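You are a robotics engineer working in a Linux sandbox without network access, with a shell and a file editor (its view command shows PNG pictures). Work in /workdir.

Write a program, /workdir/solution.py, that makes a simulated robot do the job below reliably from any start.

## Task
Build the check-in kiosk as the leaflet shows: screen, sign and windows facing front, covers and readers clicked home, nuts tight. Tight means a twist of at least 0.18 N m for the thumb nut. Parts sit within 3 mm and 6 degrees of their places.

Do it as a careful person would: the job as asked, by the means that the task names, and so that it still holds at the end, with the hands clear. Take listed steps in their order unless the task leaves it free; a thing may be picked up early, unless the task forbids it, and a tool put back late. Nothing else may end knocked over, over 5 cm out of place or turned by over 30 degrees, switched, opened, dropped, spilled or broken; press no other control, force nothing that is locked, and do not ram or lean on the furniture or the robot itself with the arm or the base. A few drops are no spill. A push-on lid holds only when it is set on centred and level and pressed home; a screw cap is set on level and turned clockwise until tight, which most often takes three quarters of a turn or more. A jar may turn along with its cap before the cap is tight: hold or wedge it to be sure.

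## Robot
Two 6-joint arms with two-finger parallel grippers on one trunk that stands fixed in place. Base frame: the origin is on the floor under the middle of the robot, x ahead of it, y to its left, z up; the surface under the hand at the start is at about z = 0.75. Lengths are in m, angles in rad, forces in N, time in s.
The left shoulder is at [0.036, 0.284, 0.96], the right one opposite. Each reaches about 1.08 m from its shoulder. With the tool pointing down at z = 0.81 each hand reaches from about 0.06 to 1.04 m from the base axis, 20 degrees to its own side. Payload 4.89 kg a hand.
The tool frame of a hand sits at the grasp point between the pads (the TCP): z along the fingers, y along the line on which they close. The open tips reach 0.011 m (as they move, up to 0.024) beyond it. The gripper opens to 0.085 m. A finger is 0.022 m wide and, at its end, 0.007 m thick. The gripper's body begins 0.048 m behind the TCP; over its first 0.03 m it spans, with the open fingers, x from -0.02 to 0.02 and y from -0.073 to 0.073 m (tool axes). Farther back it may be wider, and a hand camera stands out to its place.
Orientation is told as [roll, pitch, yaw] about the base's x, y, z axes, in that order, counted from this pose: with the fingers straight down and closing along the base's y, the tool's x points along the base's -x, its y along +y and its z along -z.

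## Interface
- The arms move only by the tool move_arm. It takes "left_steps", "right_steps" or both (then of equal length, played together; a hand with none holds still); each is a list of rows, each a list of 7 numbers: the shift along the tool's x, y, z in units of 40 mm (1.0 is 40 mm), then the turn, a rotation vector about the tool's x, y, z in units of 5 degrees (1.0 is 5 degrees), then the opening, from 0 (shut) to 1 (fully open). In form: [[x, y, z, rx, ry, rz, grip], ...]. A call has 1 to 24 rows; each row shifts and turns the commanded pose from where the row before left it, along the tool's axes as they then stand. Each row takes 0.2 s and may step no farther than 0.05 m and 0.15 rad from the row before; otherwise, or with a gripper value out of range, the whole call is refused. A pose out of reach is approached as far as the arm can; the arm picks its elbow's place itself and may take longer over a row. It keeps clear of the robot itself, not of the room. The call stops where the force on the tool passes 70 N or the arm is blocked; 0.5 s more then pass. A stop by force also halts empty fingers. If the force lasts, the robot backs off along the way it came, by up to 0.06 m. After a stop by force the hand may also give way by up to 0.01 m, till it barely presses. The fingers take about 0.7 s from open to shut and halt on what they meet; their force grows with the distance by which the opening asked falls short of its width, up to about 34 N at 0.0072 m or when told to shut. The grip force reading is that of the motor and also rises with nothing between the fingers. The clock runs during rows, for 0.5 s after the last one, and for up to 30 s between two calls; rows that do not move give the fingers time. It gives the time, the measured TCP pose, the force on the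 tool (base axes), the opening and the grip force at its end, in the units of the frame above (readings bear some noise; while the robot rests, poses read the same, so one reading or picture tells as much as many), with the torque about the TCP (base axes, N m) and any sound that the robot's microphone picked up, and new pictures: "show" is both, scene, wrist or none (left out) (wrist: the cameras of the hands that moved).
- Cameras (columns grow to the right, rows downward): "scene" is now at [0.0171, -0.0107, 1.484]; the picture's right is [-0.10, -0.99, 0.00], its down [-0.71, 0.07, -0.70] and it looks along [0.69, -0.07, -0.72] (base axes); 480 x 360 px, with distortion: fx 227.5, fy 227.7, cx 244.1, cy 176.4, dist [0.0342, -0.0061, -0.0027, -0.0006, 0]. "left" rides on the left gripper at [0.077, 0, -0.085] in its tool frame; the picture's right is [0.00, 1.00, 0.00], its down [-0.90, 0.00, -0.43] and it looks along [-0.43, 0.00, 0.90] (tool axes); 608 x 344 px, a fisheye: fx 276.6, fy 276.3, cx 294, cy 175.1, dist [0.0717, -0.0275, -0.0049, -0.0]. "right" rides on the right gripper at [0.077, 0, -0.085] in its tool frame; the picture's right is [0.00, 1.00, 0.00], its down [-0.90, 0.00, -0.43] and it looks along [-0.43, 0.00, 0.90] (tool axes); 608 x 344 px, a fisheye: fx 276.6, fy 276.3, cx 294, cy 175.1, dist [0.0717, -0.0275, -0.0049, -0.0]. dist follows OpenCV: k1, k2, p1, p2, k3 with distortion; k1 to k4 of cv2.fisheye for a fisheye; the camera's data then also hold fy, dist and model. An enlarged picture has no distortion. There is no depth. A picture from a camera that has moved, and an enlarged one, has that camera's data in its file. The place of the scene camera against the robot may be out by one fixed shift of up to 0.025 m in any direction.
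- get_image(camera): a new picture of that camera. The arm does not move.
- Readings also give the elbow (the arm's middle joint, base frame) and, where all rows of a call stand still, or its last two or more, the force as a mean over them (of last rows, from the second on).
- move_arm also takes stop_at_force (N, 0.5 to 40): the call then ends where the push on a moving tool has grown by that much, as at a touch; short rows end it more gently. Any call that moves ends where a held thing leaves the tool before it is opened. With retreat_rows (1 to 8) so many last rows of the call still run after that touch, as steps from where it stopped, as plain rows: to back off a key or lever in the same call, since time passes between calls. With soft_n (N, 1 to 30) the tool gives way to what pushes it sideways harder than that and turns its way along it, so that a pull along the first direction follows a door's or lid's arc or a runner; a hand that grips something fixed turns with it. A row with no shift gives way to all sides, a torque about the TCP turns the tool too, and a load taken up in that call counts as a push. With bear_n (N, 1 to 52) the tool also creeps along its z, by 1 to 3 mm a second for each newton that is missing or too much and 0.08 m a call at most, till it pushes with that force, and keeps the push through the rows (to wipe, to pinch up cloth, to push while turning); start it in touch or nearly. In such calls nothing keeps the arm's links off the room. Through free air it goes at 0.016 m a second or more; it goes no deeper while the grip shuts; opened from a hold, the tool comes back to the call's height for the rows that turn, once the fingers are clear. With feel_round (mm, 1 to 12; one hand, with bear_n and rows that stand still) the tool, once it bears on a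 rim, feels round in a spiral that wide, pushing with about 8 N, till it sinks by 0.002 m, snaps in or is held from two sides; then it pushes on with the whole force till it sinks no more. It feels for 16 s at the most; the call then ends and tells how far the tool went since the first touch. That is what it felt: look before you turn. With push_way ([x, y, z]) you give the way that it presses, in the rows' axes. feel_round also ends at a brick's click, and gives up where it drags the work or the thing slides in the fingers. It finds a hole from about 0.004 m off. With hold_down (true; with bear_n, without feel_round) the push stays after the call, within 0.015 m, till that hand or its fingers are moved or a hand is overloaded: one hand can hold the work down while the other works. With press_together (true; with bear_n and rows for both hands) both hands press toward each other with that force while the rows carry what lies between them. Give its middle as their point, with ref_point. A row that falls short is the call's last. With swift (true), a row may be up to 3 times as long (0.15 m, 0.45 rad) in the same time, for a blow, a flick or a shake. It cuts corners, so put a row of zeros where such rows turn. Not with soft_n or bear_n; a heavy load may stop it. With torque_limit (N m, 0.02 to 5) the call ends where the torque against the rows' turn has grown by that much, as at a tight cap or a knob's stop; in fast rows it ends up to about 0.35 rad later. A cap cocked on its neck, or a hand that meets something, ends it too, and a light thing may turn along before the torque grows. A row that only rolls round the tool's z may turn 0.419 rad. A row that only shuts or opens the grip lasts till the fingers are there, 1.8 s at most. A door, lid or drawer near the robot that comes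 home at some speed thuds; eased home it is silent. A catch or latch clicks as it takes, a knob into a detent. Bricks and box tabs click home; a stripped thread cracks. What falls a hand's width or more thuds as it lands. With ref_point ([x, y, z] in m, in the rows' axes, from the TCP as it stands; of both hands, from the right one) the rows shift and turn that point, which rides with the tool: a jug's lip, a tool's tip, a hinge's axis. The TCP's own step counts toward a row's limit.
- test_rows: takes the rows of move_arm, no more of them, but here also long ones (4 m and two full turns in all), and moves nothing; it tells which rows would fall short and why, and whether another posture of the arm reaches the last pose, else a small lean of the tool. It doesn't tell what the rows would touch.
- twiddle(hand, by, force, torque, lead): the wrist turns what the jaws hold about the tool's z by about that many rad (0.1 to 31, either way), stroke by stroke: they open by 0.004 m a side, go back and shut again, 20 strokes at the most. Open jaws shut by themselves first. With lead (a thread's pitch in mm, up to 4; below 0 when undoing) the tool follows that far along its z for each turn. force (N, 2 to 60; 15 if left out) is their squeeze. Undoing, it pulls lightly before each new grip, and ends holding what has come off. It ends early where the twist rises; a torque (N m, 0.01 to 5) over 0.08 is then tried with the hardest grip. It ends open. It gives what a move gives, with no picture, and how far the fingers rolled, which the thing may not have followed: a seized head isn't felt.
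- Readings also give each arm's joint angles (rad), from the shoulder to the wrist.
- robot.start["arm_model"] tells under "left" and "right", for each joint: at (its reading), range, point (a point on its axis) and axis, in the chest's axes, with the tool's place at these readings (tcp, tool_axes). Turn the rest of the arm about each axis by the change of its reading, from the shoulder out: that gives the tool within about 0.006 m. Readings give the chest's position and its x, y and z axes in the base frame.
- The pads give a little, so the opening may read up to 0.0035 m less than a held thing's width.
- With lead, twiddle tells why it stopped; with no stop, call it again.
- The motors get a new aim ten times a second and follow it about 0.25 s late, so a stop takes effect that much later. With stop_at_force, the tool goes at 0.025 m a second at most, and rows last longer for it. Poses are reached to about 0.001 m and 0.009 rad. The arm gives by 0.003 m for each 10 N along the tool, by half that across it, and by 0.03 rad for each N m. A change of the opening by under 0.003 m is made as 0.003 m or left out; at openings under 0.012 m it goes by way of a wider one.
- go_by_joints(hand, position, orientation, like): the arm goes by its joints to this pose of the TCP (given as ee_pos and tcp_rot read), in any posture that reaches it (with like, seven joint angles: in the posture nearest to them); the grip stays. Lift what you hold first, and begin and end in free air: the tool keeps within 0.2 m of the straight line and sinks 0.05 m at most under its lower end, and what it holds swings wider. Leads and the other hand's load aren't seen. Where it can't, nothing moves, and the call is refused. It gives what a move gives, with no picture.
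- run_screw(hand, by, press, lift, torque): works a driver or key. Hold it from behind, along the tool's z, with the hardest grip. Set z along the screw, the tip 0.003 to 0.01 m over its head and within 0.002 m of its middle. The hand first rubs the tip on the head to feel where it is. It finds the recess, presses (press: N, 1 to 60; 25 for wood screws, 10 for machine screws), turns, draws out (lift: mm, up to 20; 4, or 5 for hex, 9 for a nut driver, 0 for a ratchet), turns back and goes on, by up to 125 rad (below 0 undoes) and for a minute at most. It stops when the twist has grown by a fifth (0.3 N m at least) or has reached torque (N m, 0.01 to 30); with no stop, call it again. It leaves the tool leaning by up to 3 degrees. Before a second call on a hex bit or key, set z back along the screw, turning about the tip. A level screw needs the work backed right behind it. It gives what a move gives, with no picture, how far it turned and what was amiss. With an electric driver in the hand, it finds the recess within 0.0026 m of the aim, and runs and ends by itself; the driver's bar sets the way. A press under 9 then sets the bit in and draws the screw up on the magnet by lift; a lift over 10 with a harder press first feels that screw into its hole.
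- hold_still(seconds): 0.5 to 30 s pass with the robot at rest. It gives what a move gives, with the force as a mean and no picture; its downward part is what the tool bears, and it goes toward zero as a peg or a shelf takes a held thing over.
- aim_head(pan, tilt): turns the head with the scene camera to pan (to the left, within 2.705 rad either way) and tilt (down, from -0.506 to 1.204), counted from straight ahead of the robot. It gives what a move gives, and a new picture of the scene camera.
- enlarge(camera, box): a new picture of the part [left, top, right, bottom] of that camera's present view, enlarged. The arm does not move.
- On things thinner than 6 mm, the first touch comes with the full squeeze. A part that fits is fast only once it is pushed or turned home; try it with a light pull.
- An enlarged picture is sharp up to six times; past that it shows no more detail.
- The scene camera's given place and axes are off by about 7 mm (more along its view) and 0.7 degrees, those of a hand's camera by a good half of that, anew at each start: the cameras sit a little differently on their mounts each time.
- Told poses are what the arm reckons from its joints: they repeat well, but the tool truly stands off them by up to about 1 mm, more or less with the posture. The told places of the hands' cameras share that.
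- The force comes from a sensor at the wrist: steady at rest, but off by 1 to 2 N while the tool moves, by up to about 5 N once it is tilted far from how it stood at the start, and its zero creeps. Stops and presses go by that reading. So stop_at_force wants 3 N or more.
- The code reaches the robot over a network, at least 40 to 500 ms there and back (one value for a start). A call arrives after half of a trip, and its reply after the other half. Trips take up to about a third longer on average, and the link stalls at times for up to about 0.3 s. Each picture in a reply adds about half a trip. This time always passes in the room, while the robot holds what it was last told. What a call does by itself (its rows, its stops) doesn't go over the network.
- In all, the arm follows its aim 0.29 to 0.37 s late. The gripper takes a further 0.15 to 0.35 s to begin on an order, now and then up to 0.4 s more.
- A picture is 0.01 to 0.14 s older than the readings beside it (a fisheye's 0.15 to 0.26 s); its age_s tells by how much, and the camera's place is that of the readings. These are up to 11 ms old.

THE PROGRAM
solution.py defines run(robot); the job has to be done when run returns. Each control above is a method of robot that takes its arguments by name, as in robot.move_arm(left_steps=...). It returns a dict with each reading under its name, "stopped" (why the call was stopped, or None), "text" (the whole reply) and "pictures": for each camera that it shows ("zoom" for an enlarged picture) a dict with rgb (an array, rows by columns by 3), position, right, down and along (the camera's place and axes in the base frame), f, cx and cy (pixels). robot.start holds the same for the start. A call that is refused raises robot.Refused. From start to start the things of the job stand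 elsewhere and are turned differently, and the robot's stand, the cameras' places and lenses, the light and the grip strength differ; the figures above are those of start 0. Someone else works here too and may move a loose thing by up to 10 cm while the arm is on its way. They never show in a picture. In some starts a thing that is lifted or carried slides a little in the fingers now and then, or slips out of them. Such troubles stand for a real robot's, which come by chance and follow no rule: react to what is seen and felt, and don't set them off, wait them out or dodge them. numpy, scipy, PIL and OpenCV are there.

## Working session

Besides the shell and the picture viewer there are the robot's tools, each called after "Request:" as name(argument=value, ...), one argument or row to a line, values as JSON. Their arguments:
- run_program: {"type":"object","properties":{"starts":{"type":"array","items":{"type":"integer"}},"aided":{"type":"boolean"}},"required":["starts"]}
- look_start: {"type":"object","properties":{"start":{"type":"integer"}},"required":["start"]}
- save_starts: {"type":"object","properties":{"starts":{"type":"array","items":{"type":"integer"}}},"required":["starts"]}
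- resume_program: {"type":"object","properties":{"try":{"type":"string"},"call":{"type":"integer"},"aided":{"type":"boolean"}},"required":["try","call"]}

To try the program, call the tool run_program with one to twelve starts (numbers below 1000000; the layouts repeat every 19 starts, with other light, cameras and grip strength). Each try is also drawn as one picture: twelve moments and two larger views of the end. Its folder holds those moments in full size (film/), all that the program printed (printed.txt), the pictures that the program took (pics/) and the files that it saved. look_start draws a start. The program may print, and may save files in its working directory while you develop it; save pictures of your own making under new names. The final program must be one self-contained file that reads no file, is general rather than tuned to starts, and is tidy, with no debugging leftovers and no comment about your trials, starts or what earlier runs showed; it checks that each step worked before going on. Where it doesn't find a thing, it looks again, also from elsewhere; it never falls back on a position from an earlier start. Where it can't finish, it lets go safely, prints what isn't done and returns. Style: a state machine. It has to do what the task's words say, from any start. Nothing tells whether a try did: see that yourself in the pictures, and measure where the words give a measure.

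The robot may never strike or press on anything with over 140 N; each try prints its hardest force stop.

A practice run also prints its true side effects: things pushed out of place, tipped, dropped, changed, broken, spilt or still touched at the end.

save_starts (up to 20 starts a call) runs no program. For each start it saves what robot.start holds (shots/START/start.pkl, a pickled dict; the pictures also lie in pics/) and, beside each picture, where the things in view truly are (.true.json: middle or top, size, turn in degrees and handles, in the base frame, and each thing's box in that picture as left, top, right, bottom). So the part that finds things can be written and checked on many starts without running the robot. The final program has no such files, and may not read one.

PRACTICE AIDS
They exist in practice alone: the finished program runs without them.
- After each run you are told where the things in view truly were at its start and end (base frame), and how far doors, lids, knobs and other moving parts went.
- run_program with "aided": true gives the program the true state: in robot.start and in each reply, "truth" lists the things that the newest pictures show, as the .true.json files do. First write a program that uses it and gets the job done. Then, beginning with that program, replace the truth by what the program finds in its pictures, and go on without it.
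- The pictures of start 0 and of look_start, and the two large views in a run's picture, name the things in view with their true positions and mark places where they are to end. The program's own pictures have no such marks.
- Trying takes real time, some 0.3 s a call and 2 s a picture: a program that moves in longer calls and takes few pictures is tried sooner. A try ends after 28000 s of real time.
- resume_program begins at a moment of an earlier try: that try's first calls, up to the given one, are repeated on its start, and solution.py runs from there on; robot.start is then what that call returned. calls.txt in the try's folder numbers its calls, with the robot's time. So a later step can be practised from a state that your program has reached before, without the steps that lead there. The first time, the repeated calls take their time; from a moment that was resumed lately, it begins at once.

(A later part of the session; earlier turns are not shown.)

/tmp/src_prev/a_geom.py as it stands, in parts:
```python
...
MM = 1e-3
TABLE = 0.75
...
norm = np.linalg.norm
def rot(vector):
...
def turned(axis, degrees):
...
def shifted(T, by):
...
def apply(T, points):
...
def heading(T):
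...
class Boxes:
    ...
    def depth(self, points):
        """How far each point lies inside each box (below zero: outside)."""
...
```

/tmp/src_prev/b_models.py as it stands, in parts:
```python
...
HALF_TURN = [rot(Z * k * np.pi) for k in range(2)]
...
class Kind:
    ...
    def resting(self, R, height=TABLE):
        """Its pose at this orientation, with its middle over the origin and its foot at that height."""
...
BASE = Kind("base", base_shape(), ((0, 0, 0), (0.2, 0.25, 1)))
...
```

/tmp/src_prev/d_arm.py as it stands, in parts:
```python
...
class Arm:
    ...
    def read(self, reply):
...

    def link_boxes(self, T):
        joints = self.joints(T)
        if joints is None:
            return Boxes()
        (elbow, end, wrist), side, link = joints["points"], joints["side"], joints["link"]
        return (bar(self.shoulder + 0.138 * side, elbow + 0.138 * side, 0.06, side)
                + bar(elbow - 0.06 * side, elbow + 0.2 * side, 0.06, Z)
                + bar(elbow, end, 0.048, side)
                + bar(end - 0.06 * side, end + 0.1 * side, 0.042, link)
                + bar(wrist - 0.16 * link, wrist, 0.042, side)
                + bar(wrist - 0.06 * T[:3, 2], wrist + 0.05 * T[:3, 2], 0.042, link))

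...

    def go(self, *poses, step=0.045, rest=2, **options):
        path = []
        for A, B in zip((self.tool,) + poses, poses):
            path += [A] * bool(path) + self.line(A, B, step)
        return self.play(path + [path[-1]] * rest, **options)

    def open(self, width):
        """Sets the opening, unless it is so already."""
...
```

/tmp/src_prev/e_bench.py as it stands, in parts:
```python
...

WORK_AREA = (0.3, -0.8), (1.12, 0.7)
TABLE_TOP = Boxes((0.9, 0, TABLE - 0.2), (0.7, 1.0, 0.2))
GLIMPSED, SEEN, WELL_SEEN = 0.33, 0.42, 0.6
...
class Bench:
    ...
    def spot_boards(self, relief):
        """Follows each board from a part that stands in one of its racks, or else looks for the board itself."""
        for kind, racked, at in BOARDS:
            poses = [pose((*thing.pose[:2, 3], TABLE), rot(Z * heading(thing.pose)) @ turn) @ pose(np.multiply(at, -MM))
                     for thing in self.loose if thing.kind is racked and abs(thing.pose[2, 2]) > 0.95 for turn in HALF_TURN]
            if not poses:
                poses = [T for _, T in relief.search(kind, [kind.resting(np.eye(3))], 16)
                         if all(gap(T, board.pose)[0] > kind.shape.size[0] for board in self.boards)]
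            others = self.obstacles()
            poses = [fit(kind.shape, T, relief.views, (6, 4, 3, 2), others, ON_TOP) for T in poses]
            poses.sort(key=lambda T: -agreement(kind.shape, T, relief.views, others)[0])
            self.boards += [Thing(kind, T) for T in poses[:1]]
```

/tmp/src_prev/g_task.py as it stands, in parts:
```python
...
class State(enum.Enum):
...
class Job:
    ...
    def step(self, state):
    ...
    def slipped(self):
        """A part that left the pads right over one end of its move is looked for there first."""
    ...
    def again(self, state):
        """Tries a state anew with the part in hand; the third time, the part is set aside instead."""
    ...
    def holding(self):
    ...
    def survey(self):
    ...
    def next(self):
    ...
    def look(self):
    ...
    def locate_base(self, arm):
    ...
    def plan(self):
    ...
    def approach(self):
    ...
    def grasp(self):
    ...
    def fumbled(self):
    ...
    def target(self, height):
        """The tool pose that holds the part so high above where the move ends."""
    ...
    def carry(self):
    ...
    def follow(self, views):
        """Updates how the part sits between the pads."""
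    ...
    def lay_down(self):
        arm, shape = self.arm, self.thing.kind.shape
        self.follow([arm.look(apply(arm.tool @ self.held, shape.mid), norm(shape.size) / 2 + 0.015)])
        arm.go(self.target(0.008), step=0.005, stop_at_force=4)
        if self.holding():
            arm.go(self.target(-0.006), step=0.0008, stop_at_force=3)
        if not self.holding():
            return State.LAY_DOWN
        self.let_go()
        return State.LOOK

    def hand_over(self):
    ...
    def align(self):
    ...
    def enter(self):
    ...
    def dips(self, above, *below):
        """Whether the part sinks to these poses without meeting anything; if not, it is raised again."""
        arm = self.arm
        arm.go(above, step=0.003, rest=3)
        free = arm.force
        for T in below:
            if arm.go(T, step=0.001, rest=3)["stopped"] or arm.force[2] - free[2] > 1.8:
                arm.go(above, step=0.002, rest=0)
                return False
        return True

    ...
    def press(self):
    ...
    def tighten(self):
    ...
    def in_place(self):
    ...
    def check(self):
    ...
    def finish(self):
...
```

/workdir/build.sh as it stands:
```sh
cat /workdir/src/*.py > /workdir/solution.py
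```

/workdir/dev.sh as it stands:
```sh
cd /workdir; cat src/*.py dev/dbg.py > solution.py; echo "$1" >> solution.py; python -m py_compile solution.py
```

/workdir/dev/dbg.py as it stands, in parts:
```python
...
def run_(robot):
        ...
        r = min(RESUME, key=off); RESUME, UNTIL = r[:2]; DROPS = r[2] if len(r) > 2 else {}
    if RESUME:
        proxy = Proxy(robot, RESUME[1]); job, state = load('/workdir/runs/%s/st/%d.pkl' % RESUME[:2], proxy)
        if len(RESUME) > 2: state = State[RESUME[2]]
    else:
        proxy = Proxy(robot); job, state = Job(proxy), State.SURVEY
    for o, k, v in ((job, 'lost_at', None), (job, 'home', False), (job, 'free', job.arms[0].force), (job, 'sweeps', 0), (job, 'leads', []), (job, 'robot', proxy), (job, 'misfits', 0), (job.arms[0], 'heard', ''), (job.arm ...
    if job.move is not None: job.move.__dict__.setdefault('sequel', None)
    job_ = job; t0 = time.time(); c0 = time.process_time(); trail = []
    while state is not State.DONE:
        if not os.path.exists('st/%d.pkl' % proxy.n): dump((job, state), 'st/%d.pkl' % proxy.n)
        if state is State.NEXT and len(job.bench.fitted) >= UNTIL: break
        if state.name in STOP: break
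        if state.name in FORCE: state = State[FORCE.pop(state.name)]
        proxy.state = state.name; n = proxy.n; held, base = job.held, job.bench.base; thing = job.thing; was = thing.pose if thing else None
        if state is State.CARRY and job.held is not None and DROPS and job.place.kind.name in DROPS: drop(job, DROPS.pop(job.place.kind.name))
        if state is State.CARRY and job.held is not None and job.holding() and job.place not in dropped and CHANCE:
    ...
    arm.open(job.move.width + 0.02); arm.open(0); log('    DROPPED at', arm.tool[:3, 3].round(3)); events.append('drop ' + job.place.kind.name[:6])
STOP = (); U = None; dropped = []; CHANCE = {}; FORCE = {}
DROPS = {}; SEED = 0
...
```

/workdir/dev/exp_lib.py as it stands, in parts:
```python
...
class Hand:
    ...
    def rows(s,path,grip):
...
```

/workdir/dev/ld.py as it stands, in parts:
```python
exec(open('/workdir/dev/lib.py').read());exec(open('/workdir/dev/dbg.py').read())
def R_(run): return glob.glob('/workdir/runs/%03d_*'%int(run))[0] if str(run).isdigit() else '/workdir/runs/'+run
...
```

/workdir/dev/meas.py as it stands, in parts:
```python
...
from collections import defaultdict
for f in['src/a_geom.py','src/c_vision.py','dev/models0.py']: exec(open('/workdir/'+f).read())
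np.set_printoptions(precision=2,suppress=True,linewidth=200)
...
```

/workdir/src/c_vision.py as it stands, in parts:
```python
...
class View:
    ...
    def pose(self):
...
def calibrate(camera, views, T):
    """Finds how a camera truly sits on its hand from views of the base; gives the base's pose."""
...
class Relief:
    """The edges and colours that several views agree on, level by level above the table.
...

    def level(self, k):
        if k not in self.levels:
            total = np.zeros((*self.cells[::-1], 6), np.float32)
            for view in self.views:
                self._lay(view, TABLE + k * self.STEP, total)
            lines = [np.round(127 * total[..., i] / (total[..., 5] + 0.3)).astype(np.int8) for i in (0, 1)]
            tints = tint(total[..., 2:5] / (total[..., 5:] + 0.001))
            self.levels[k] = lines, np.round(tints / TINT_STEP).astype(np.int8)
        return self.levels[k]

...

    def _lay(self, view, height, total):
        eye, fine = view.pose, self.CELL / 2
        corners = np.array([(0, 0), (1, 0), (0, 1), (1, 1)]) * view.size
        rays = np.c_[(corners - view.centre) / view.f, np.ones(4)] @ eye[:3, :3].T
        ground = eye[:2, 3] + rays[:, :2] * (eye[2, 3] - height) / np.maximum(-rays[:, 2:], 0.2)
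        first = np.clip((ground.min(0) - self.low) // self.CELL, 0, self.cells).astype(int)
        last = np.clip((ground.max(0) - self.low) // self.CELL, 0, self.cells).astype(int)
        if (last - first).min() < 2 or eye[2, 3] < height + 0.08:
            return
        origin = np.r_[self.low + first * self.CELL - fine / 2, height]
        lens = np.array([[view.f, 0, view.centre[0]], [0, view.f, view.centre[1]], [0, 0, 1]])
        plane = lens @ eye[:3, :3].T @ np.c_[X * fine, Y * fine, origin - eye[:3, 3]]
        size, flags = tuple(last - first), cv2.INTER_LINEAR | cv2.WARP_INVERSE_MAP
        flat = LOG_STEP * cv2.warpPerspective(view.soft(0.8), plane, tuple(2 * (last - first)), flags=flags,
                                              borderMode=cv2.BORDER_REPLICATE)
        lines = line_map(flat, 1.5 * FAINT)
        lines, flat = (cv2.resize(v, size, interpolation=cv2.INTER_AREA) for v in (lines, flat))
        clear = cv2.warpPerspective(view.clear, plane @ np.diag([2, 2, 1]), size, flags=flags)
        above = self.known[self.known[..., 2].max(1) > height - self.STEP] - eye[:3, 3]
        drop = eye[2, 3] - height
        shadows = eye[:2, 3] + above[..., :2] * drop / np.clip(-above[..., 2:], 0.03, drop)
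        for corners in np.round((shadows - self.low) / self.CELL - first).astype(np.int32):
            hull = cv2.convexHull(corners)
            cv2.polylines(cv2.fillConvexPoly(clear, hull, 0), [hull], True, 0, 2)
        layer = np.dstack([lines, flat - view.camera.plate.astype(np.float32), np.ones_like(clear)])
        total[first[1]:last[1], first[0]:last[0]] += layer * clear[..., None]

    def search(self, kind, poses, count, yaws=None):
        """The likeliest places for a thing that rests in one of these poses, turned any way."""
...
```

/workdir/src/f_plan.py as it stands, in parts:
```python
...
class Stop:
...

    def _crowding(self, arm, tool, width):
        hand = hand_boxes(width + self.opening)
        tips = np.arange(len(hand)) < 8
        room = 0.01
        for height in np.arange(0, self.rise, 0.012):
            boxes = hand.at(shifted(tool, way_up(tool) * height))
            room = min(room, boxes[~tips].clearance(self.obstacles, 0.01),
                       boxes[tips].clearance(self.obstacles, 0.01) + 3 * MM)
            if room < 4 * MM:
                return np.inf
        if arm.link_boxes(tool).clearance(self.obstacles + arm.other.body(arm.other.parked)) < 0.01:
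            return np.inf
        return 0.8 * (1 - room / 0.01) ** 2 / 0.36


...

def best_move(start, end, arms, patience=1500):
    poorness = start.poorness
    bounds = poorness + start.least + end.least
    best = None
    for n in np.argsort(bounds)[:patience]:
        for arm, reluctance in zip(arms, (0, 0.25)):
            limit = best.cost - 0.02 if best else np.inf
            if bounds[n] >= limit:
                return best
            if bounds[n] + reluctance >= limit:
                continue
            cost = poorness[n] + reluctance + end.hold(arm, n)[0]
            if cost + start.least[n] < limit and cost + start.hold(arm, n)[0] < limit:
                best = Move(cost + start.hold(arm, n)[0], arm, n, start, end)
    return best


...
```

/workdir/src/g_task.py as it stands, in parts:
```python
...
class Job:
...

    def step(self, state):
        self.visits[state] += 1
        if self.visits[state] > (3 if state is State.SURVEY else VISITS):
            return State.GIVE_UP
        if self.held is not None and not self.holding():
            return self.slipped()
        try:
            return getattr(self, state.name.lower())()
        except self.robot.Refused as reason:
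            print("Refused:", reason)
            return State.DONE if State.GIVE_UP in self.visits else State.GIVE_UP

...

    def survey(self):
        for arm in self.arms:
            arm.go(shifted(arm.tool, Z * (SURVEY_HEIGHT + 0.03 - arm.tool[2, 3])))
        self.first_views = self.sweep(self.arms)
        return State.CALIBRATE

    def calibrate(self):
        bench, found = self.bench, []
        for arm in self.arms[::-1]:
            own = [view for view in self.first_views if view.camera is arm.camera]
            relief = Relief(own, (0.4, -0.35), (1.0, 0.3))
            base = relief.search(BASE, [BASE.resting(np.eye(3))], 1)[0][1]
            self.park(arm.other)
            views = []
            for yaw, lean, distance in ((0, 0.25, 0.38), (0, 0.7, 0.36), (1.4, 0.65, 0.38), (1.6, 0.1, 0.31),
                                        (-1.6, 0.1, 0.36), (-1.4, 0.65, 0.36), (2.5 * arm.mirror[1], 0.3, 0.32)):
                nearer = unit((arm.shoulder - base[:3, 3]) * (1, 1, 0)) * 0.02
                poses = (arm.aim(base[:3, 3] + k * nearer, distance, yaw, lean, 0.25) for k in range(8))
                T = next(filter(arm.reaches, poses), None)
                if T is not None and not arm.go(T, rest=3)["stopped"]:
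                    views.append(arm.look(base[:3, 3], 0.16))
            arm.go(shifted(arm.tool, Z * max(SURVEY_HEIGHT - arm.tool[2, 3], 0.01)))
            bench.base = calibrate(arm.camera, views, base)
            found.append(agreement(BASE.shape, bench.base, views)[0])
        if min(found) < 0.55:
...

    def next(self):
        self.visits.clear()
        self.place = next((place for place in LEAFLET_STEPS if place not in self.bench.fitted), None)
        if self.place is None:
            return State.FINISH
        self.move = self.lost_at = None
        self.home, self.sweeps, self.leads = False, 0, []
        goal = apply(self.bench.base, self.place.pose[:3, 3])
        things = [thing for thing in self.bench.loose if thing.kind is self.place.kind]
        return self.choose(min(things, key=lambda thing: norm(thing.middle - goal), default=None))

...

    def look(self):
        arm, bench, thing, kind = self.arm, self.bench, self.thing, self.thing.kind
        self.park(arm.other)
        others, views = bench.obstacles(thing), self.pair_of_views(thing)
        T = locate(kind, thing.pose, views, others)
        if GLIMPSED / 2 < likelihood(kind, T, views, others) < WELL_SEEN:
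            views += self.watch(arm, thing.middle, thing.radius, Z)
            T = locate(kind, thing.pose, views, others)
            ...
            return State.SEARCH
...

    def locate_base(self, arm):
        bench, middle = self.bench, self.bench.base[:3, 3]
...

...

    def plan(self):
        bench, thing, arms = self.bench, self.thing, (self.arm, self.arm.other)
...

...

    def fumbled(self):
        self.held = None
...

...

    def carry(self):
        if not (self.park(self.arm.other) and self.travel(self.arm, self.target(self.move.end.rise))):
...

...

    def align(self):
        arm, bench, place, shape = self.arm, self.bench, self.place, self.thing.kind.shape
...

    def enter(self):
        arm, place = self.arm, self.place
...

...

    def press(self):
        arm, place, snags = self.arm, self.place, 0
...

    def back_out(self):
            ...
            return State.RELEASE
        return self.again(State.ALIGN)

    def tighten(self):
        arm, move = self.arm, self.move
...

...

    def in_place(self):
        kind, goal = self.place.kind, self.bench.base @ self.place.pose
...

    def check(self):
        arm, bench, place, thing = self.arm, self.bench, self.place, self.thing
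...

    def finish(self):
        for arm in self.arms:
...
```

```bash
cd /workdir; python - <<'E'
p='src/g_task.py'; s=open(p).read()
s=s.replace('''        arm, shape = self.arm, self.thing.kind.shape
        self.follow([arm.look(apply(arm.tool @ self.held, shape.mid), norm(shape.size) / 2 + 0.015)])
        arm.go(self.target(0.008), step=0.005, stop_at_force=4)
        if self.holding():
            arm.go(self.target(-0.006), step=0.0008, stop_at_force=3)
''','''        arm = self.arm
        if not arm.go(self.target(0.01), step=0.005, stop_at_force=4)["stopped"] and self.holding():
            arm.go(self.target(-0.008), step=0.0008, stop_at_force=3)
''')
open(p,'w').write(s)
E
grep -n "def lay_down" -A10 src/g_task.py; grep -c . runs/050_start62/calls.txt; sed -n '788,792p' runs/050_start62/calls.txt; ./dev.sh "RESUME=('050_start62',790)"; grep -h "stop_at_force=4" runs/0[345]*/texts.txt | wc -l; grep -h -A1 "'stop_at_force': 4" runs/0[345]*/texts.txt | grep -ci "stopped"
```

```text
405:    def lay_down(self):
406-        arm = self.arm
407-        if not arm.go(self.target(0.01), step=0.005, stop_at_force=4)["stopped"] and self.holding():
408-            arm.go(self.target(-0.008), step=0.0008, stop_at_force=3)
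409-        if not self.holding():
410-            return State.LAY_DOWN
411-        self.let_go()
412-        return State.LOOK
413-
414-    def hand_over(self):
415-        giver, taker, sequel, shape = self.arm, self.arm.other, self.move.sequel, self.thing.kind.shape
956
788 2054.8 s enlarge
789 2060.0 s move_arm
790 2060.1 s enlarge
791 2073.9 s move_arm
792 2074.0 s enlarge
0
0
```

```bash
cd /workdir; python - <<'E'
p='src/g_task.py'; s=open(p).read()
s=s.replace('''        if not arm.go(self.target(0.01), step=0.005, stop_at_force=4)["stopped"] and self.holding():
''','''        arm.go(self.target(0.01), step=0.005, stop_at_force=4)
        if self.holding():
''')
open(p,'w').write(s)
E
./dev.sh "RESUME=('050_start62',790)"
```

```text
(no output)
```

Request:
resume_program(
  try="050_start62",
  call=790,
  aided=true,
)

```text
start 62: the program ran to its end; ended at 2234 s after 71 calls; force stops 0; side effects: none; picture: runs/051_start62/film.png
truly, at the start (base frame, m): kiosk base middle [0.676, -0.044, 0.772], turned -91.0 degrees; ballast block middle [0.524, -0.084, 0.765], turned -35.0 degrees; ballast block middle [0.487, -0.228, 0.769], turned -85.0 degrees; power pack middle [0.591, -0.516, 0.769], turned -110.0 degrees; frame post middle [0.715, 0.358, 0.845], turned -90.0 degrees; frame post middle [0.715, 0.166, 0.845], turned -90.0 degrees; tablet sill middle [0.585, 0.231, 0.767], turned 92.0 degrees; check-in tablet middle [0.78, 0.262, 0.811], turned -90.0 degrees; frame rail middle [0.649, 0.234, 0.769], turned 82.0 degrees; header sign middle [0.715, 0.262, 0.782], turned -90.0 degrees; label roll middle [0.649, -0.525, 0.764], turned -105.0 degrees; stylus holder middle [0.732, -0.218, 0.77], turned 40.0 degrees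; stylus middle [0.767, -0.287, 0.806], turned -90.0 degrees; ballast cover middle [0.535, 0.262, 0.777], turned -90.0 degrees; thumb nut middle [0.543, -0.322, 0.766], turned -90.0 degrees; thumb nut middle [0.533, -0.384, 0.766], turned -60.0 degrees
truly, at the end (base frame, m): kiosk base middle [0.676, -0.044, 0.772], turned -91.0 degrees; ballast block middle [0.746, 0.024, 0.779], turned 88.0 degrees; ballast block middle [0.743, -0.116, 0.779], turned -91.0 degrees; power pack middle [0.745, -0.046, 0.779], turned -91.0 degrees; frame post middle [0.674, -0.136, 0.85], turned 88.0 degrees; frame post middle [0.679, 0.047, 0.85], turned -92.0 degrees; tablet sill middle [0.676, -0.045, 0.8], turned 88.0 degrees; check-in tablet middle [0.676, -0.044, 0.86], turned -91.0 degrees; frame rail middle [0.677, -0.044, 0.924], turned -91.0 degrees; header sign middle [0.677, -0.044, 0.949], turned -91.0 degrees; label roll middle [0.613, 0.051, 0.783], turned -62.0 degrees; stylus holder middle [0.608, -0.143, 0.784], turned -92.0 degrees; stylus middle [0.608, -0.142, 0.816], turned -60.0 degrees; ballast cover middle [0.744, -0.046, 0.782], turned -91.0 degrees; thumb nut middle [0.679, 0.047, 0.933], turned -85.0 degrees; thumb nut middle [0.674, -0.136, 0.933], turned -67.0 degrees
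[]
[] []
END t=2233 real=125 cpu=26
```

```bash
cd /workdir; cut -c1-150 runs/051_start62/log.txt | head -40; ls runs/051_start62/film
```

```text
790 PLAN 
    #791 move  h=nan F=[ 1.   0.2 -0.6] M=[-0.03  0.17  0.1 ] w=0.0  
    #792 move  h=nan F=[ 1.4 -0.8  0.7] M=[0.08 0.21 0.07] w=0.0  
    #793 move  h=nan F=[ 0.9 -0.7  0.1] M=[0.05 0.05 0.03] w=0.0  
    #794 move stop_at_force=4 h=nan F=[ 1.2 -0.7  0.6] M=[0.04 0.2  0.04] w=0.0  
    #795 move stop_at_force=7 h=nan F=[ 1.8 -0.4  1.1] M=[0.03 0.14 0.03] w=0.0 9 (right hand): TOUCH's line, as far along as the tool got 
    #796 move  h=nan F=[ 0.8 -0.6  0.1] M=[0.05 0.11 0.04] w=0.0  
    #797 move  h=nan F=[ 1.2 -0.5 -0.2] M=[0.05 0.13 0.04] w=0.0  
790 PUSH 
797 LOOK [6.9 0.1 0.3] [ -0.3 -11.1   0.5]
804 PLAN right cost 1.6 w 51 tilt 10 37 final True
804 APPROACH [0. 0. 0.] [0. 0. 0.]
807 GRASP 
810 LIFT 
811 CARRY 
    follow 0.72>0.85/82 0.32>0.74/153 [ 0.4 -0.  -1.3] [-0.2  0.3 -0.3] kiosk 0.72/423 0.70/396
    follow 0.83>0.92/82 0.63>0.81/151 [-0.5  0.1  0.5] [-0.  -0.4  0. ] kiosk 0.66/112 0.68/342
813 ALIGN  base [ 0.   0.6 -0.4] [-0.  -0.1 -0. ]
    #822 move  h=29.3 F=[ 1.2 -0.4  0.6] M=[ 0.1   0.16 -0.08] w=51.3  
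821 ENTER 
    #823 move stop_at_force=8 h=2.2 F=[ 1.2 -0.1  1. ] M=[ 0.12  0.12 -0.05] w=51.3  
    #824 move bear_n=34 h=-0.4 F=[-2.4 -4.6 26.4] M=[-0.23  0.31 -0.11] w=50.8  snap
822 PRESS 
824 RELEASE 
    in_place True [ 0.2  0.3 -0.2] [-0.1  0.3 -0.1]
826 CHECK  base [0.4 0.1 0.4] [-0.  -0.   0.1]
829 NEXT ==== stylus t=2163 real=79 cpu=20
829 LOOK [ 0.4 -0.1 -1.3] [  0.2  -0.  -33.6]
835 PLAN right cost 0.6 w 9 tilt 7 7 final True
835 APPROACH [-0.   0.2  0.1] [  0.    0.  -21.7]
838 GRASP 
841 LIFT 
842 CARRY 
    follow 0.40>0.73/49 0.59>0.89/58 [ 0.6  0.7 -1.6] [-0.  -0.6 -0. ] kiosk 0.78/561 0.76/292
    follow 0.73>0.74/43 0.83>0.84/58 [-0.   0.1  0.1] [-0.   0.2 -0. ] kiosk 0.78/110 0.74/290
843 ALIGN  base [-0.4 -0.4 -0.2] [-0.  -0.  -0.1]
    #852 move  h=32.9 F=[ 0.9 -0.3  0.2] M=[0.   0.16 0.03] w=8.8  
851 ENTER 
    #853 move stop_at_force=8 h=4.5 F=[ 0.8 -0.3  0.3] M=[-0.02  0.11  0.02] w=8.8  
    #854 move stop_at_force=8 h=2.5 F=[ 0.8 -0.2  0.3] M=[-0.01  0.14  0.02] w=8.8  
00_0s.png
01_46s.png
02_95s.png
03_173s.png
04_285s.png
05_457s.png
06_719s.png
07_941s.png
08_1234s.png
09_1485s.png
10_1835s.png
11_2234s.png
```

```bash
cd /workdir; sed -n 316,338p src/g_task.py; ./build.sh; awk 'length>120{print FILENAME": "FNR": "length}' src/*.py; awk 'length>110' solution.py | wc -l; python -m pyflakes solution.py 2>&1 | head -3; python -m pycodestyle --version 2>&1 | head -1; grep -l Refused runs/*/printed.txt; grep -l CRASH runs/*/printed.txt | tail -5; python - <<'E'
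import ast,re,collections
s=open('/workdir/solution.py').read();t=ast.parse(s)
names=set()
for n in ast.walk(t):
    if isinstance(n,(ast.FunctionDef,ast.ClassDef)): names.add(n.name)
    if isinstance(n,ast.Name) and isinstance(n.ctx,ast.Store): names.add(n.id)
    if isinstance(n,ast.Attribute) and isinstance(n.ctx,ast.Store): names.add(n.attr)
    if isinstance(n,ast.arg): names.add(n.arg)
print([n for n in names if len(re.findall(r'\b%s\b'%n,s))<2])
for f in ast.walk(t):
    if isinstance(f,ast.FunctionDef):
        st={n.id for n in ast.walk(f) if isinstance(n,ast.Name) and isinstance(n.ctx,ast.Store)}|{a.arg for a in f.args.args};ld={n.id for n in ast.walk(f) if isinstance(n,ast.Name) and isinstance(n.ctx,ast.Load)}
        if st-ld-{'_','self'}: print(f.name,st-ld-{'_','self'})
print([f.name for f in ast.walk(t) if isinstance(f,ast.FunctionDef) and not ast.get_docstring(f) and f.end_lineno-f.lineno>7])
E
```

```text
    def above_pick(self):
        return shifted(self.move.pick, way_up(self.move.pick) * self.move.start.rise)

    def approach(self):
        arm, thing, move = self.arm, self.thing, self.move
        shape, others = thing.kind.shape, self.bench.obstacles(thing)
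        if not self.travel(arm, self.above_pick()):
            return State.LOOK
        arm.open(move.width + move.start.opening)
        views = [arm.look(thing.middle, norm(shape.size) / 2 + 0.015)]
        T = settle(thing.kind, thing.pose, self.views + views, others)
        if agreement(shape, T, views, others)[0] < 0.3:
            return State.LOOK
        move.pick = T @ inv(thing.pose) @ move.pick
        thing.pose = T
        return State.GRASP

    def grasp(self):
        arm, thing, move = self.arm, self.thing, self.move
        arm.go(self.above_pick(), rest=0)
        if arm.go(move.pick, step=0.005, stop_at_force=6)["stopped"]:
            arm.go(shifted(arm.tool, way_up(arm.tool) * 2 * MM))
src/e_bench.py: 127: 124
43
python3.13: No module named pyflakes
python3.13: No module named pycodestyle
['drag', 'tighten', 'hand_over', 'release', '__add__', 'thread', 'align', 'back_out', 'give_up', '__getitem__', 'press', '__len__', 'lay_down', 'approach', 'find_base', 'finish', 'lift', 'survey']
['base_shape', 'best_move', 'rod', '__init__', '__init__', 'level', '_lay', '__init__', 'link_boxes', '__init__', '_crowding', 'way_out', '__init__', 'step', 'calibrate', 'next', 'look', 'plan', 'approach', 'grasp', 'lay_down', 'hand_over', 'align', 'press', 'tighten', 'check']
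```

```bash
cd /workdir; python - <<'E'
p='dev/dbg.py'; s=open(p).read()
s=s.replace("    job_ = job; t0","    if NUDGE: job.bench.base = shifted(job.bench.base, NUDGE[:3]) @ turned(Z, NUDGE[3])\n    job_ = job; t0")
s=s.replace("STOP = ();","NUDGE = None; STOP = ();")
open(p,'w').write(s)
E
grep -n -A8 "==== " runs/038_start45/log.txt | grep -E "^[0-9]+.(29|30|31)[0-9] " | cut -c1-120; grep -E "^(44|45|46)[0-9] " runs/038_start39/log.txt | cut -c1-100; grep -h "MOVED kiosk" runs/*/log.txt | head; ls runs/038_start39/st | sort -n | tr '\n' ' ' | cut -c1-900
```

```text
445 LOOK [ 0.6 -0.4 -0.8] [-0.  -0.3  0. ]
449 PLAN 
449 PUSH 
449 SEARCH found [0.674 0.076 0.775] up [-0.002 -0.017  1.   ]
    136 MOVED kiosk base [0.752, -0.055, 0.772] from [0.702, -0.128, 0.772]
    705 MOVED kiosk base [0.755, 0.051, 0.772] from [0.756, 0.057, 0.772]
    724 MOVED kiosk base [0.755, 0.044, 0.772] from [0.755, 0.051, 0.772]
    743 MOVED kiosk base [0.755, 0.038, 0.772] from [0.755, 0.044, 0.772]
    762 MOVED kiosk base [0.755, 0.033, 0.772] from [0.755, 0.038, 0.772]
    923 MOVED kiosk base [0.723, 0.064, 0.772] from [0.756, 0.057, 0.772]
0.pkl 68.pkl 102.pkl 107.pkl 110.pkl 113.pkl 114.pkl 115.pkl 123.pkl 124.pkl 126.pkl 128.pkl 131.pkl 136.pkl 139.pkl 142.pkl 143.pkl 144.pkl 152.pkl 153.pkl 155.pkl 157.pkl 160.pkl 165.pkl 168.pkl 171.pkl 172.pkl 175.pkl 195.pkl 200.pkl 203.pkl 206.pkl 207.pkl 208.pkl 216.pkl 217.pkl 219.pkl 221.pkl 224.pkl 229.pkl 232.pkl 235.pkl 236.pkl 241.pkl 244.pkl 247.pkl 248.pkl 250.pkl 259.pkl 260.pkl 262.pkl 264.pkl 267.pkl 272.pkl 275.pkl 278.pkl 279.pkl 280.pkl 288.pkl 289.pkl 291.pkl 293.pkl 296.pkl 301.pkl 304.pkl 307.pkl 308.pkl 310.pkl 318.pkl 319.pkl 321.pkl 323.pkl 326.pkl 331.pkl 334.pkl 337.pkl 338.pkl 340.pkl 348.pkl 355.pkl 360.pkl 362.pkl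 365.pkl 372.pkl 375.pkl 378.pkl 379.pkl 381.pkl 389.pkl 402.pkl 407.pkl 409.pkl 412.pkl 417.pkl 420.pkl 423.pkl 424.pkl 428.pkl 445.pkl 449.pkl 480.pkl 485.pkl 550.pkl 555.pkl 620.pkl 625.pkl 
```

```bash
cd /workdir; f=$(grep -l "136 MOVED kiosk" runs/*/log.txt); echo $f; grep -B14 -A22 "136 MOVED kiosk" $f | cut -c1-150
```

```text
runs/032_start19/log.txt
68 CALIBRATE 
102 NEXT ==== power pack t=139 real=297 cpu=81
102 LOOK [ 0.  -0.1 -1.5] [-0.3 -0.3  0.1]
106 PLAN right cost 0.8 w 28 tilt 16 0 final True
106 APPROACH [ 0.1  0.1 -0.1] [0. 0. 0.]
109 GRASP 
112 LIFT 
    #114 move  h=nan F=[-0.3 -0.4 -0.1] M=[ 0.06 -0.06  0.01] w=0.0 7 (right hand): the held thing left the tool; the commanded  thud
113 CARRY 
114 CARRY 
    117 MOVED power pack [0.592, -0.262, 0.765] from [0.561, -0.276, 0.772]
114 SEARCH found [ 0.592 -0.262  0.766] up [-0.024  0.005  1.   ]
129 LOOK [ 0.1  0.7 -0.7] [-0.  -1.4  0.5]
133 PLAN right cost 0.5 w 28 tilt 0 0 final True
    136 MOVED kiosk base [0.752, -0.055, 0.772] from [0.702, -0.128, 0.772]
133 APPROACH [ 0.1 -0.2  0.1] [ 0. -0. -0.]
136 GRASP 
139 LIFT 
140 CARRY 
141 ALIGN  base [-0.2 -0.1  0.2] [ 0.   0.  -0.1]
```

```bash
cd /workdir; grep -m12 -E "^[0-9]+ " runs/050_start58/log.txt | cut -c1-80; ./dev.sh "RESUME=('050_start58',114);UNTIL=2;NUDGE=(0.05,-0.075,0,8)"; ls runs/050_start58/st | sort -n | head -8
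```

```text
0 SURVEY 
68 CALIBRATE 
101 NEXT ==== power pack t=145 real=711 cpu=220
101 LOOK [ 1.1 -0.4 -1.2] [-1.1 -2.4 -0.2]
105 PLAN right cost 0.5 w 28 tilt 0 0 final True
105 APPROACH [-0.1  0.3  0.1] [ 0. -0.  0.]
108 GRASP 
111 LIFT 
112 CARRY 
113 ALIGN  base [0.3 0.1 0.2] [ 0.1 -0.  -0. ]
121 ENTER 
122 PRESS 
0.pkl
68.pkl
101.pkl
105.pkl
108.pkl
111.pkl
112.pkl
113.pkl
```

```bash
cd /workdir; ./dev.sh "RESUME=('050_start58',112);UNTIL=2;NUDGE=(0.05,-0.075,0,8)"
```

```text
(no output)
```

Request:
resume_program(
  try="050_start58",
  call=112,
)

```text
start 58: the program ran to its end; ended at 333 s after 60 calls; force stops 0; side effects: none; picture: runs/052_start58/film.png
truly, at the start (base frame, m): kiosk base middle [0.702, 0.069, 0.772], turned -95.0 degrees; ballast block middle [0.523, -0.026, 0.765], turned 16.0 degrees; ballast block middle [0.632, -0.41, 0.769], turned 46.0 degrees; power pack middle [0.478, -0.299, 0.765], turned 73.0 degrees; frame post middle [0.715, 0.458, 0.845], turned -90.0 degrees; frame post middle [0.715, 0.266, 0.845], turned -90.0 degrees; tablet sill middle [0.6, 0.362, 0.767], turned -90.0 degrees; check-in tablet middle [0.78, 0.362, 0.811], turned -90.0 degrees; frame rail middle [0.653, 0.362, 0.769], turned -90.0 degrees; header sign middle [0.715, 0.362, 0.782], turned -90.0 degrees; label roll middle [0.51, -0.101, 0.764], turned -46.0 degrees; stylus holder middle [0.72, -0.113, 0.77], turned -18.0 degrees; stylus middle [0.767, -0.187, 0.806], turned -90.0 degrees; ballast cover middle [0.535, 0.362, 0.777], turned -90.0 degrees; thumb nut middle [0.543, -0.222, 0.766], turned -90.0 degrees; thumb nut middle [0.543, -0.302, 0.766], turned -90.0 degrees
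truly, at the end (base frame, m): kiosk base middle [0.702, 0.069, 0.772], turned -95.0 degrees; ballast block middle [0.775, 0.133, 0.779], turned 85.0 degrees; ballast block middle [0.632, -0.41, 0.769], turned 46.0 degrees; power pack middle [0.77, 0.064, 0.779], turned 85.0 degrees; frame post middle [0.715, 0.458, 0.845], turned -90.0 degrees; frame post middle [0.715, 0.266, 0.845], turned -90.0 degrees; tablet sill middle [0.6, 0.362, 0.767], turned -90.0 degrees; check-in tablet middle [0.78, 0.362, 0.811], turned -90.0 degrees; frame rail middle [0.653, 0.362, 0.769], turned -90.0 degrees; header sign middle [0.715, 0.362, 0.782], turned -90.0 degrees; label roll middle [0.51, -0.101, 0.764], turned -46.0 degrees; stylus holder middle [0.72, -0.113, 0.77], turned -18.0 degrees; stylus middle [0.767, -0.187, 0.806], turned -90.0 degrees; ballast cover middle [0.535, 0.362, 0.777], turned -90.0 degrees; thumb nut middle [0.543, -0.222, 0.766], turned -90.0 degrees; thumb nut middle [0.543, -0.302, 0.766], turned -90.0 degrees
['142 ballast block LO PL AP GR LI CA AL EN PR RE CH']
[] []
END t=333 real=78 cpu=16
```

```bash
cd /workdir; cut -c1-150 runs/052_start58/log.txt | head -50
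```

```text
112 CARRY 
114 ALIGN  base [-0.4  0.5 -0.3] [ 0. -0. -0.]
117 FIND_BASE  base [-50.3  74.3  -0.1] [-0.   0.  -7.8]
123 CARRY 
    follow 0.72>0.81/97 0.74>0.82/121 [-0.2  0.1 -0.4] [-0.   0.1  0.2] kiosk 0.82/378 0.87/233
    follow 0.81>0.82/96 0.83>0.82/122 [-0.1 -0.   0. ] [0.  0.1 0. ] kiosk 0.70/90 0.85/236
126 ALIGN  base [1.1 0.6 0.8] [ 0.1 -0.  -0.3]
    #135 move  h=8.8 F=[-1.2 -0.2  0.2] M=[ 0.03 -0.23 -0.01] w=28.1  
134 ENTER 
    #136 move stop_at_force=8 h=1.8 F=[-0.7  0.8 -0.4] M=[-0.11 -0.15 -0.04] w=28.1  
    #137 move bear_n=8 h=0.2 F=[-2.1 -0.4  6. ] M=[-0.16 -0.11 -0.03] w=28.1  
135 PRESS 
137 RELEASE 
    in_place True [-0.1  0.6 -0. ] [-0.2 -0.1  0.2]
139 CHECK  base [-0.2 -0.3  0. ] [-0. -0. -0.]
142 NEXT ==== ballast block t=271 real=50 cpu=12
142 LOOK [ 0.3 -1.3  1.3] [-6.2 -1.2  0.2]
147 PLAN right cost 0.8 w 28 tilt 0 0 final True
147 APPROACH [-0.   0.  -0.1] [-0.  0. -0.]
150 GRASP 
153 LIFT 
154 CARRY 
    follow 0.71>0.67/85 0.67>0.74/108 [ 0.2 -0.2 -0.3] [0.  0.1 0. ] kiosk 0.79/355 0.84/253
    follow 0.76>0.77/85 0.71>0.73/104 [-0.1 -0.  -0.1] [0.  0.2 0. ] kiosk 0.71/79 0.80/260
156 ALIGN  base [0.2 0.4 0. ] [-0.1 -0.  -0.1]
    #165 move  h=8.4 F=[-1.   0.2 -3. ] M=[ 0.   -0.13  0.  ] w=28.1  
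164 ENTER 
    #166 move stop_at_force=8 h=2.1 F=[-0.1 -0.5 -2.2] M=[ 0.11 -0.1  -0.02] w=28.1  
    #167 move bear_n=8 h=0.6 F=[-1.6 -0.4  3.7] M=[-0.14 -0.15 -0.02] w=28.1  
165 PRESS 
167 RELEASE 
    in_place True [-0.2 -0.1  0.1] [-0.1 -0.2  0.1]
169 CHECK  base [-0.4 -0.1  0. ] [-0. -0. -0.]
```

```bash
cd /workdir; python - <<'E'
def sub(p,a,b):
    s=open(p).read(); assert s.count(a)==1,(a,s.count(a)); open(p,'w').write(s.replace(a,b))
def doc(p,head,text):
    s=open(p).read(); assert s.count(head+'\n')==1,(head,s.count(head+'\n'))
    ind=' '*(len(head)-len(head.lstrip())+4); open(p,'w').write(s.replace(head+'\n',head+'\n'+ind+'"""'+text+'"""\n'))
g='src/g_task.py'
for h,t in [
 ('step(self, state)','Runs one state, unless it has come round too often for this part, or the part has slipped.'),
 ('survey(self)','Pictures the whole table with both hand cameras.'),
 ('calibrate(self)','Sets each camera right on the base, and then finds all things in the survey\'s pictures.'),
 ('next(self)','Turns to the leaflet\'s next step, and to the nearest part for it.'),
 ('look(self)','Measures the part from close by, and goes round it until it is plain which way it faces.'),
 ('plan(self)','Chooses the hand and the grip, or first a way to make room for them.'),
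 ('approach(self)','Goes over the part, and sees that it is still there.'),
 ('grasp(self)','Closes on the part; the opening has to read its width.'),
 ('carry(self)','Takes the part to above where the move ends.'),
 ('lay_down(self)','Sets the part down by touch, to be gripped anew.'),
 ('hand_over(self)','Lets go only once the other hand\'s opening reads the part\'s width.'),
 ('align(self)','Holds the part over its place, and measures both until the part keeps still.'),
 ('enter(self)','Dips the part into the mouth of its place, feeling round for it if it meets the rim.'),
 ('press(self)','Lowers the part and pushes it home: to its click, if it has one, or else to its depth.'),
 ('tighten(self)','Turns the nut until the twist rises to the torque asked for.'),
 ('check(self)','Sees whether the part, now let go, sits in its place.'),
 ('in_place(self)','Whether the part, as last seen, is well within the tolerances of its place.'),
 ('locate_base(self, arm)','Measures the kiosk anew from three sides.'),
 ('fumbled(self)','Notes the grip that failed, and draws the hand back.'),
 ('finish(self)','Takes both hands clear.'),
 ]: doc(g,'    def '+h+':',t)
sub(g,'''        return self.again(State.ALIGN)
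''','''        return State.FIND_BASE if self.misfits == 1 else self.again(State.ALIGN)
''')
sub(g,"relief = Relief(own, (0.4, -0.35), (1.0, 0.3))\n            base = relief.search(BASE, [BASE.resting(np.eye(3))], 1)[0][1]","base = Relief(own, *SHARED_AREA).search(BASE, [BASE.resting(np.eye(3))], 1)[0][1]")
sub(g,'''            for yaw, lean, distance in ((0, 0.25, 0.38), (0, 0.7, 0.36), (1.4, 0.65, 0.38), (1.6, 0.1, 0.31),
                                        (-1.6, 0.1, 0.36), (-1.4, 0.65, 0.36), (2.5 * arm.mirror[1], 0.3, 0.32)):
''','''            for yaw, lean, distance in ((0, 0.25, 0.38), (0, 0.7, 0.36), (1.4, 0.65, 0.38), (1.6, 0.1, 0.31),
                                        (-1.6, 0.1, 0.36), (-1.4, 0.65, 0.36), (2.5 * arm.mirror[1], 0.3, 0.32)):
''')
e='src/e_bench.py'
sub(e,"WORK_AREA = (0.3, -0.8), (1.12, 0.7)\n","WORK_AREA = (0.3, -0.8), (1.12, 0.7)  # within reach of either hand\nSHARED_AREA = (0.4, -0.35), (1.0, 0.3)  # within reach of both\n")
sub(e,'''            poses = [pose((*thing.pose[:2, 3], TABLE), rot(Z * heading(thing.pose)) @ turn) @ pose(np.multiply(at, -MM))
                     for thing in self.loose if thing.kind is racked and abs(thing.pose[2, 2]) > 0.95 for turn in HALF_TURN]
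''','''            standing = [thing.pose for thing in self.loose if thing.kind is racked and abs(thing.pose[2, 2]) > 0.95]
            poses = [pose((*T[:2, 3], TABLE), rot(Z * heading(T)) @ turn) @ pose(np.multiply(at, -MM))
                     for T in standing for turn in HALF_TURN]
''')
f='src/f_plan.py'
doc(f,'def best_move(start, end, arms, patience=1500):','The cheapest move between two stops among so many of the most promising grasps, or None.')
doc(f,'    def _crowding(self, arm, tool, width):','What it costs that the hand comes close to other things on its way in; infinite if too close.')
doc('src/d_arm.py','    def link_boxes(self, T):','The solids of the arm above the hand, for a tool pose.')
doc('src/d_arm.py','    def go(self, *poses, step=0.045, rest=2, **options):','Moves in straight lines through the poses, and rests there for so many rows.')
doc('src/c_vision.py','    def _lay(self, view, height, total):',"Adds a view's edges and colours, laid flat at that height, to the totals.")
doc('src/c_vision.py','    def level(self, k):','The edges and the tints at one level.')
E
./dev.sh "CHANCE={'':0.3,'tablet':0};SEED=12"
```

```text
(no output)
```

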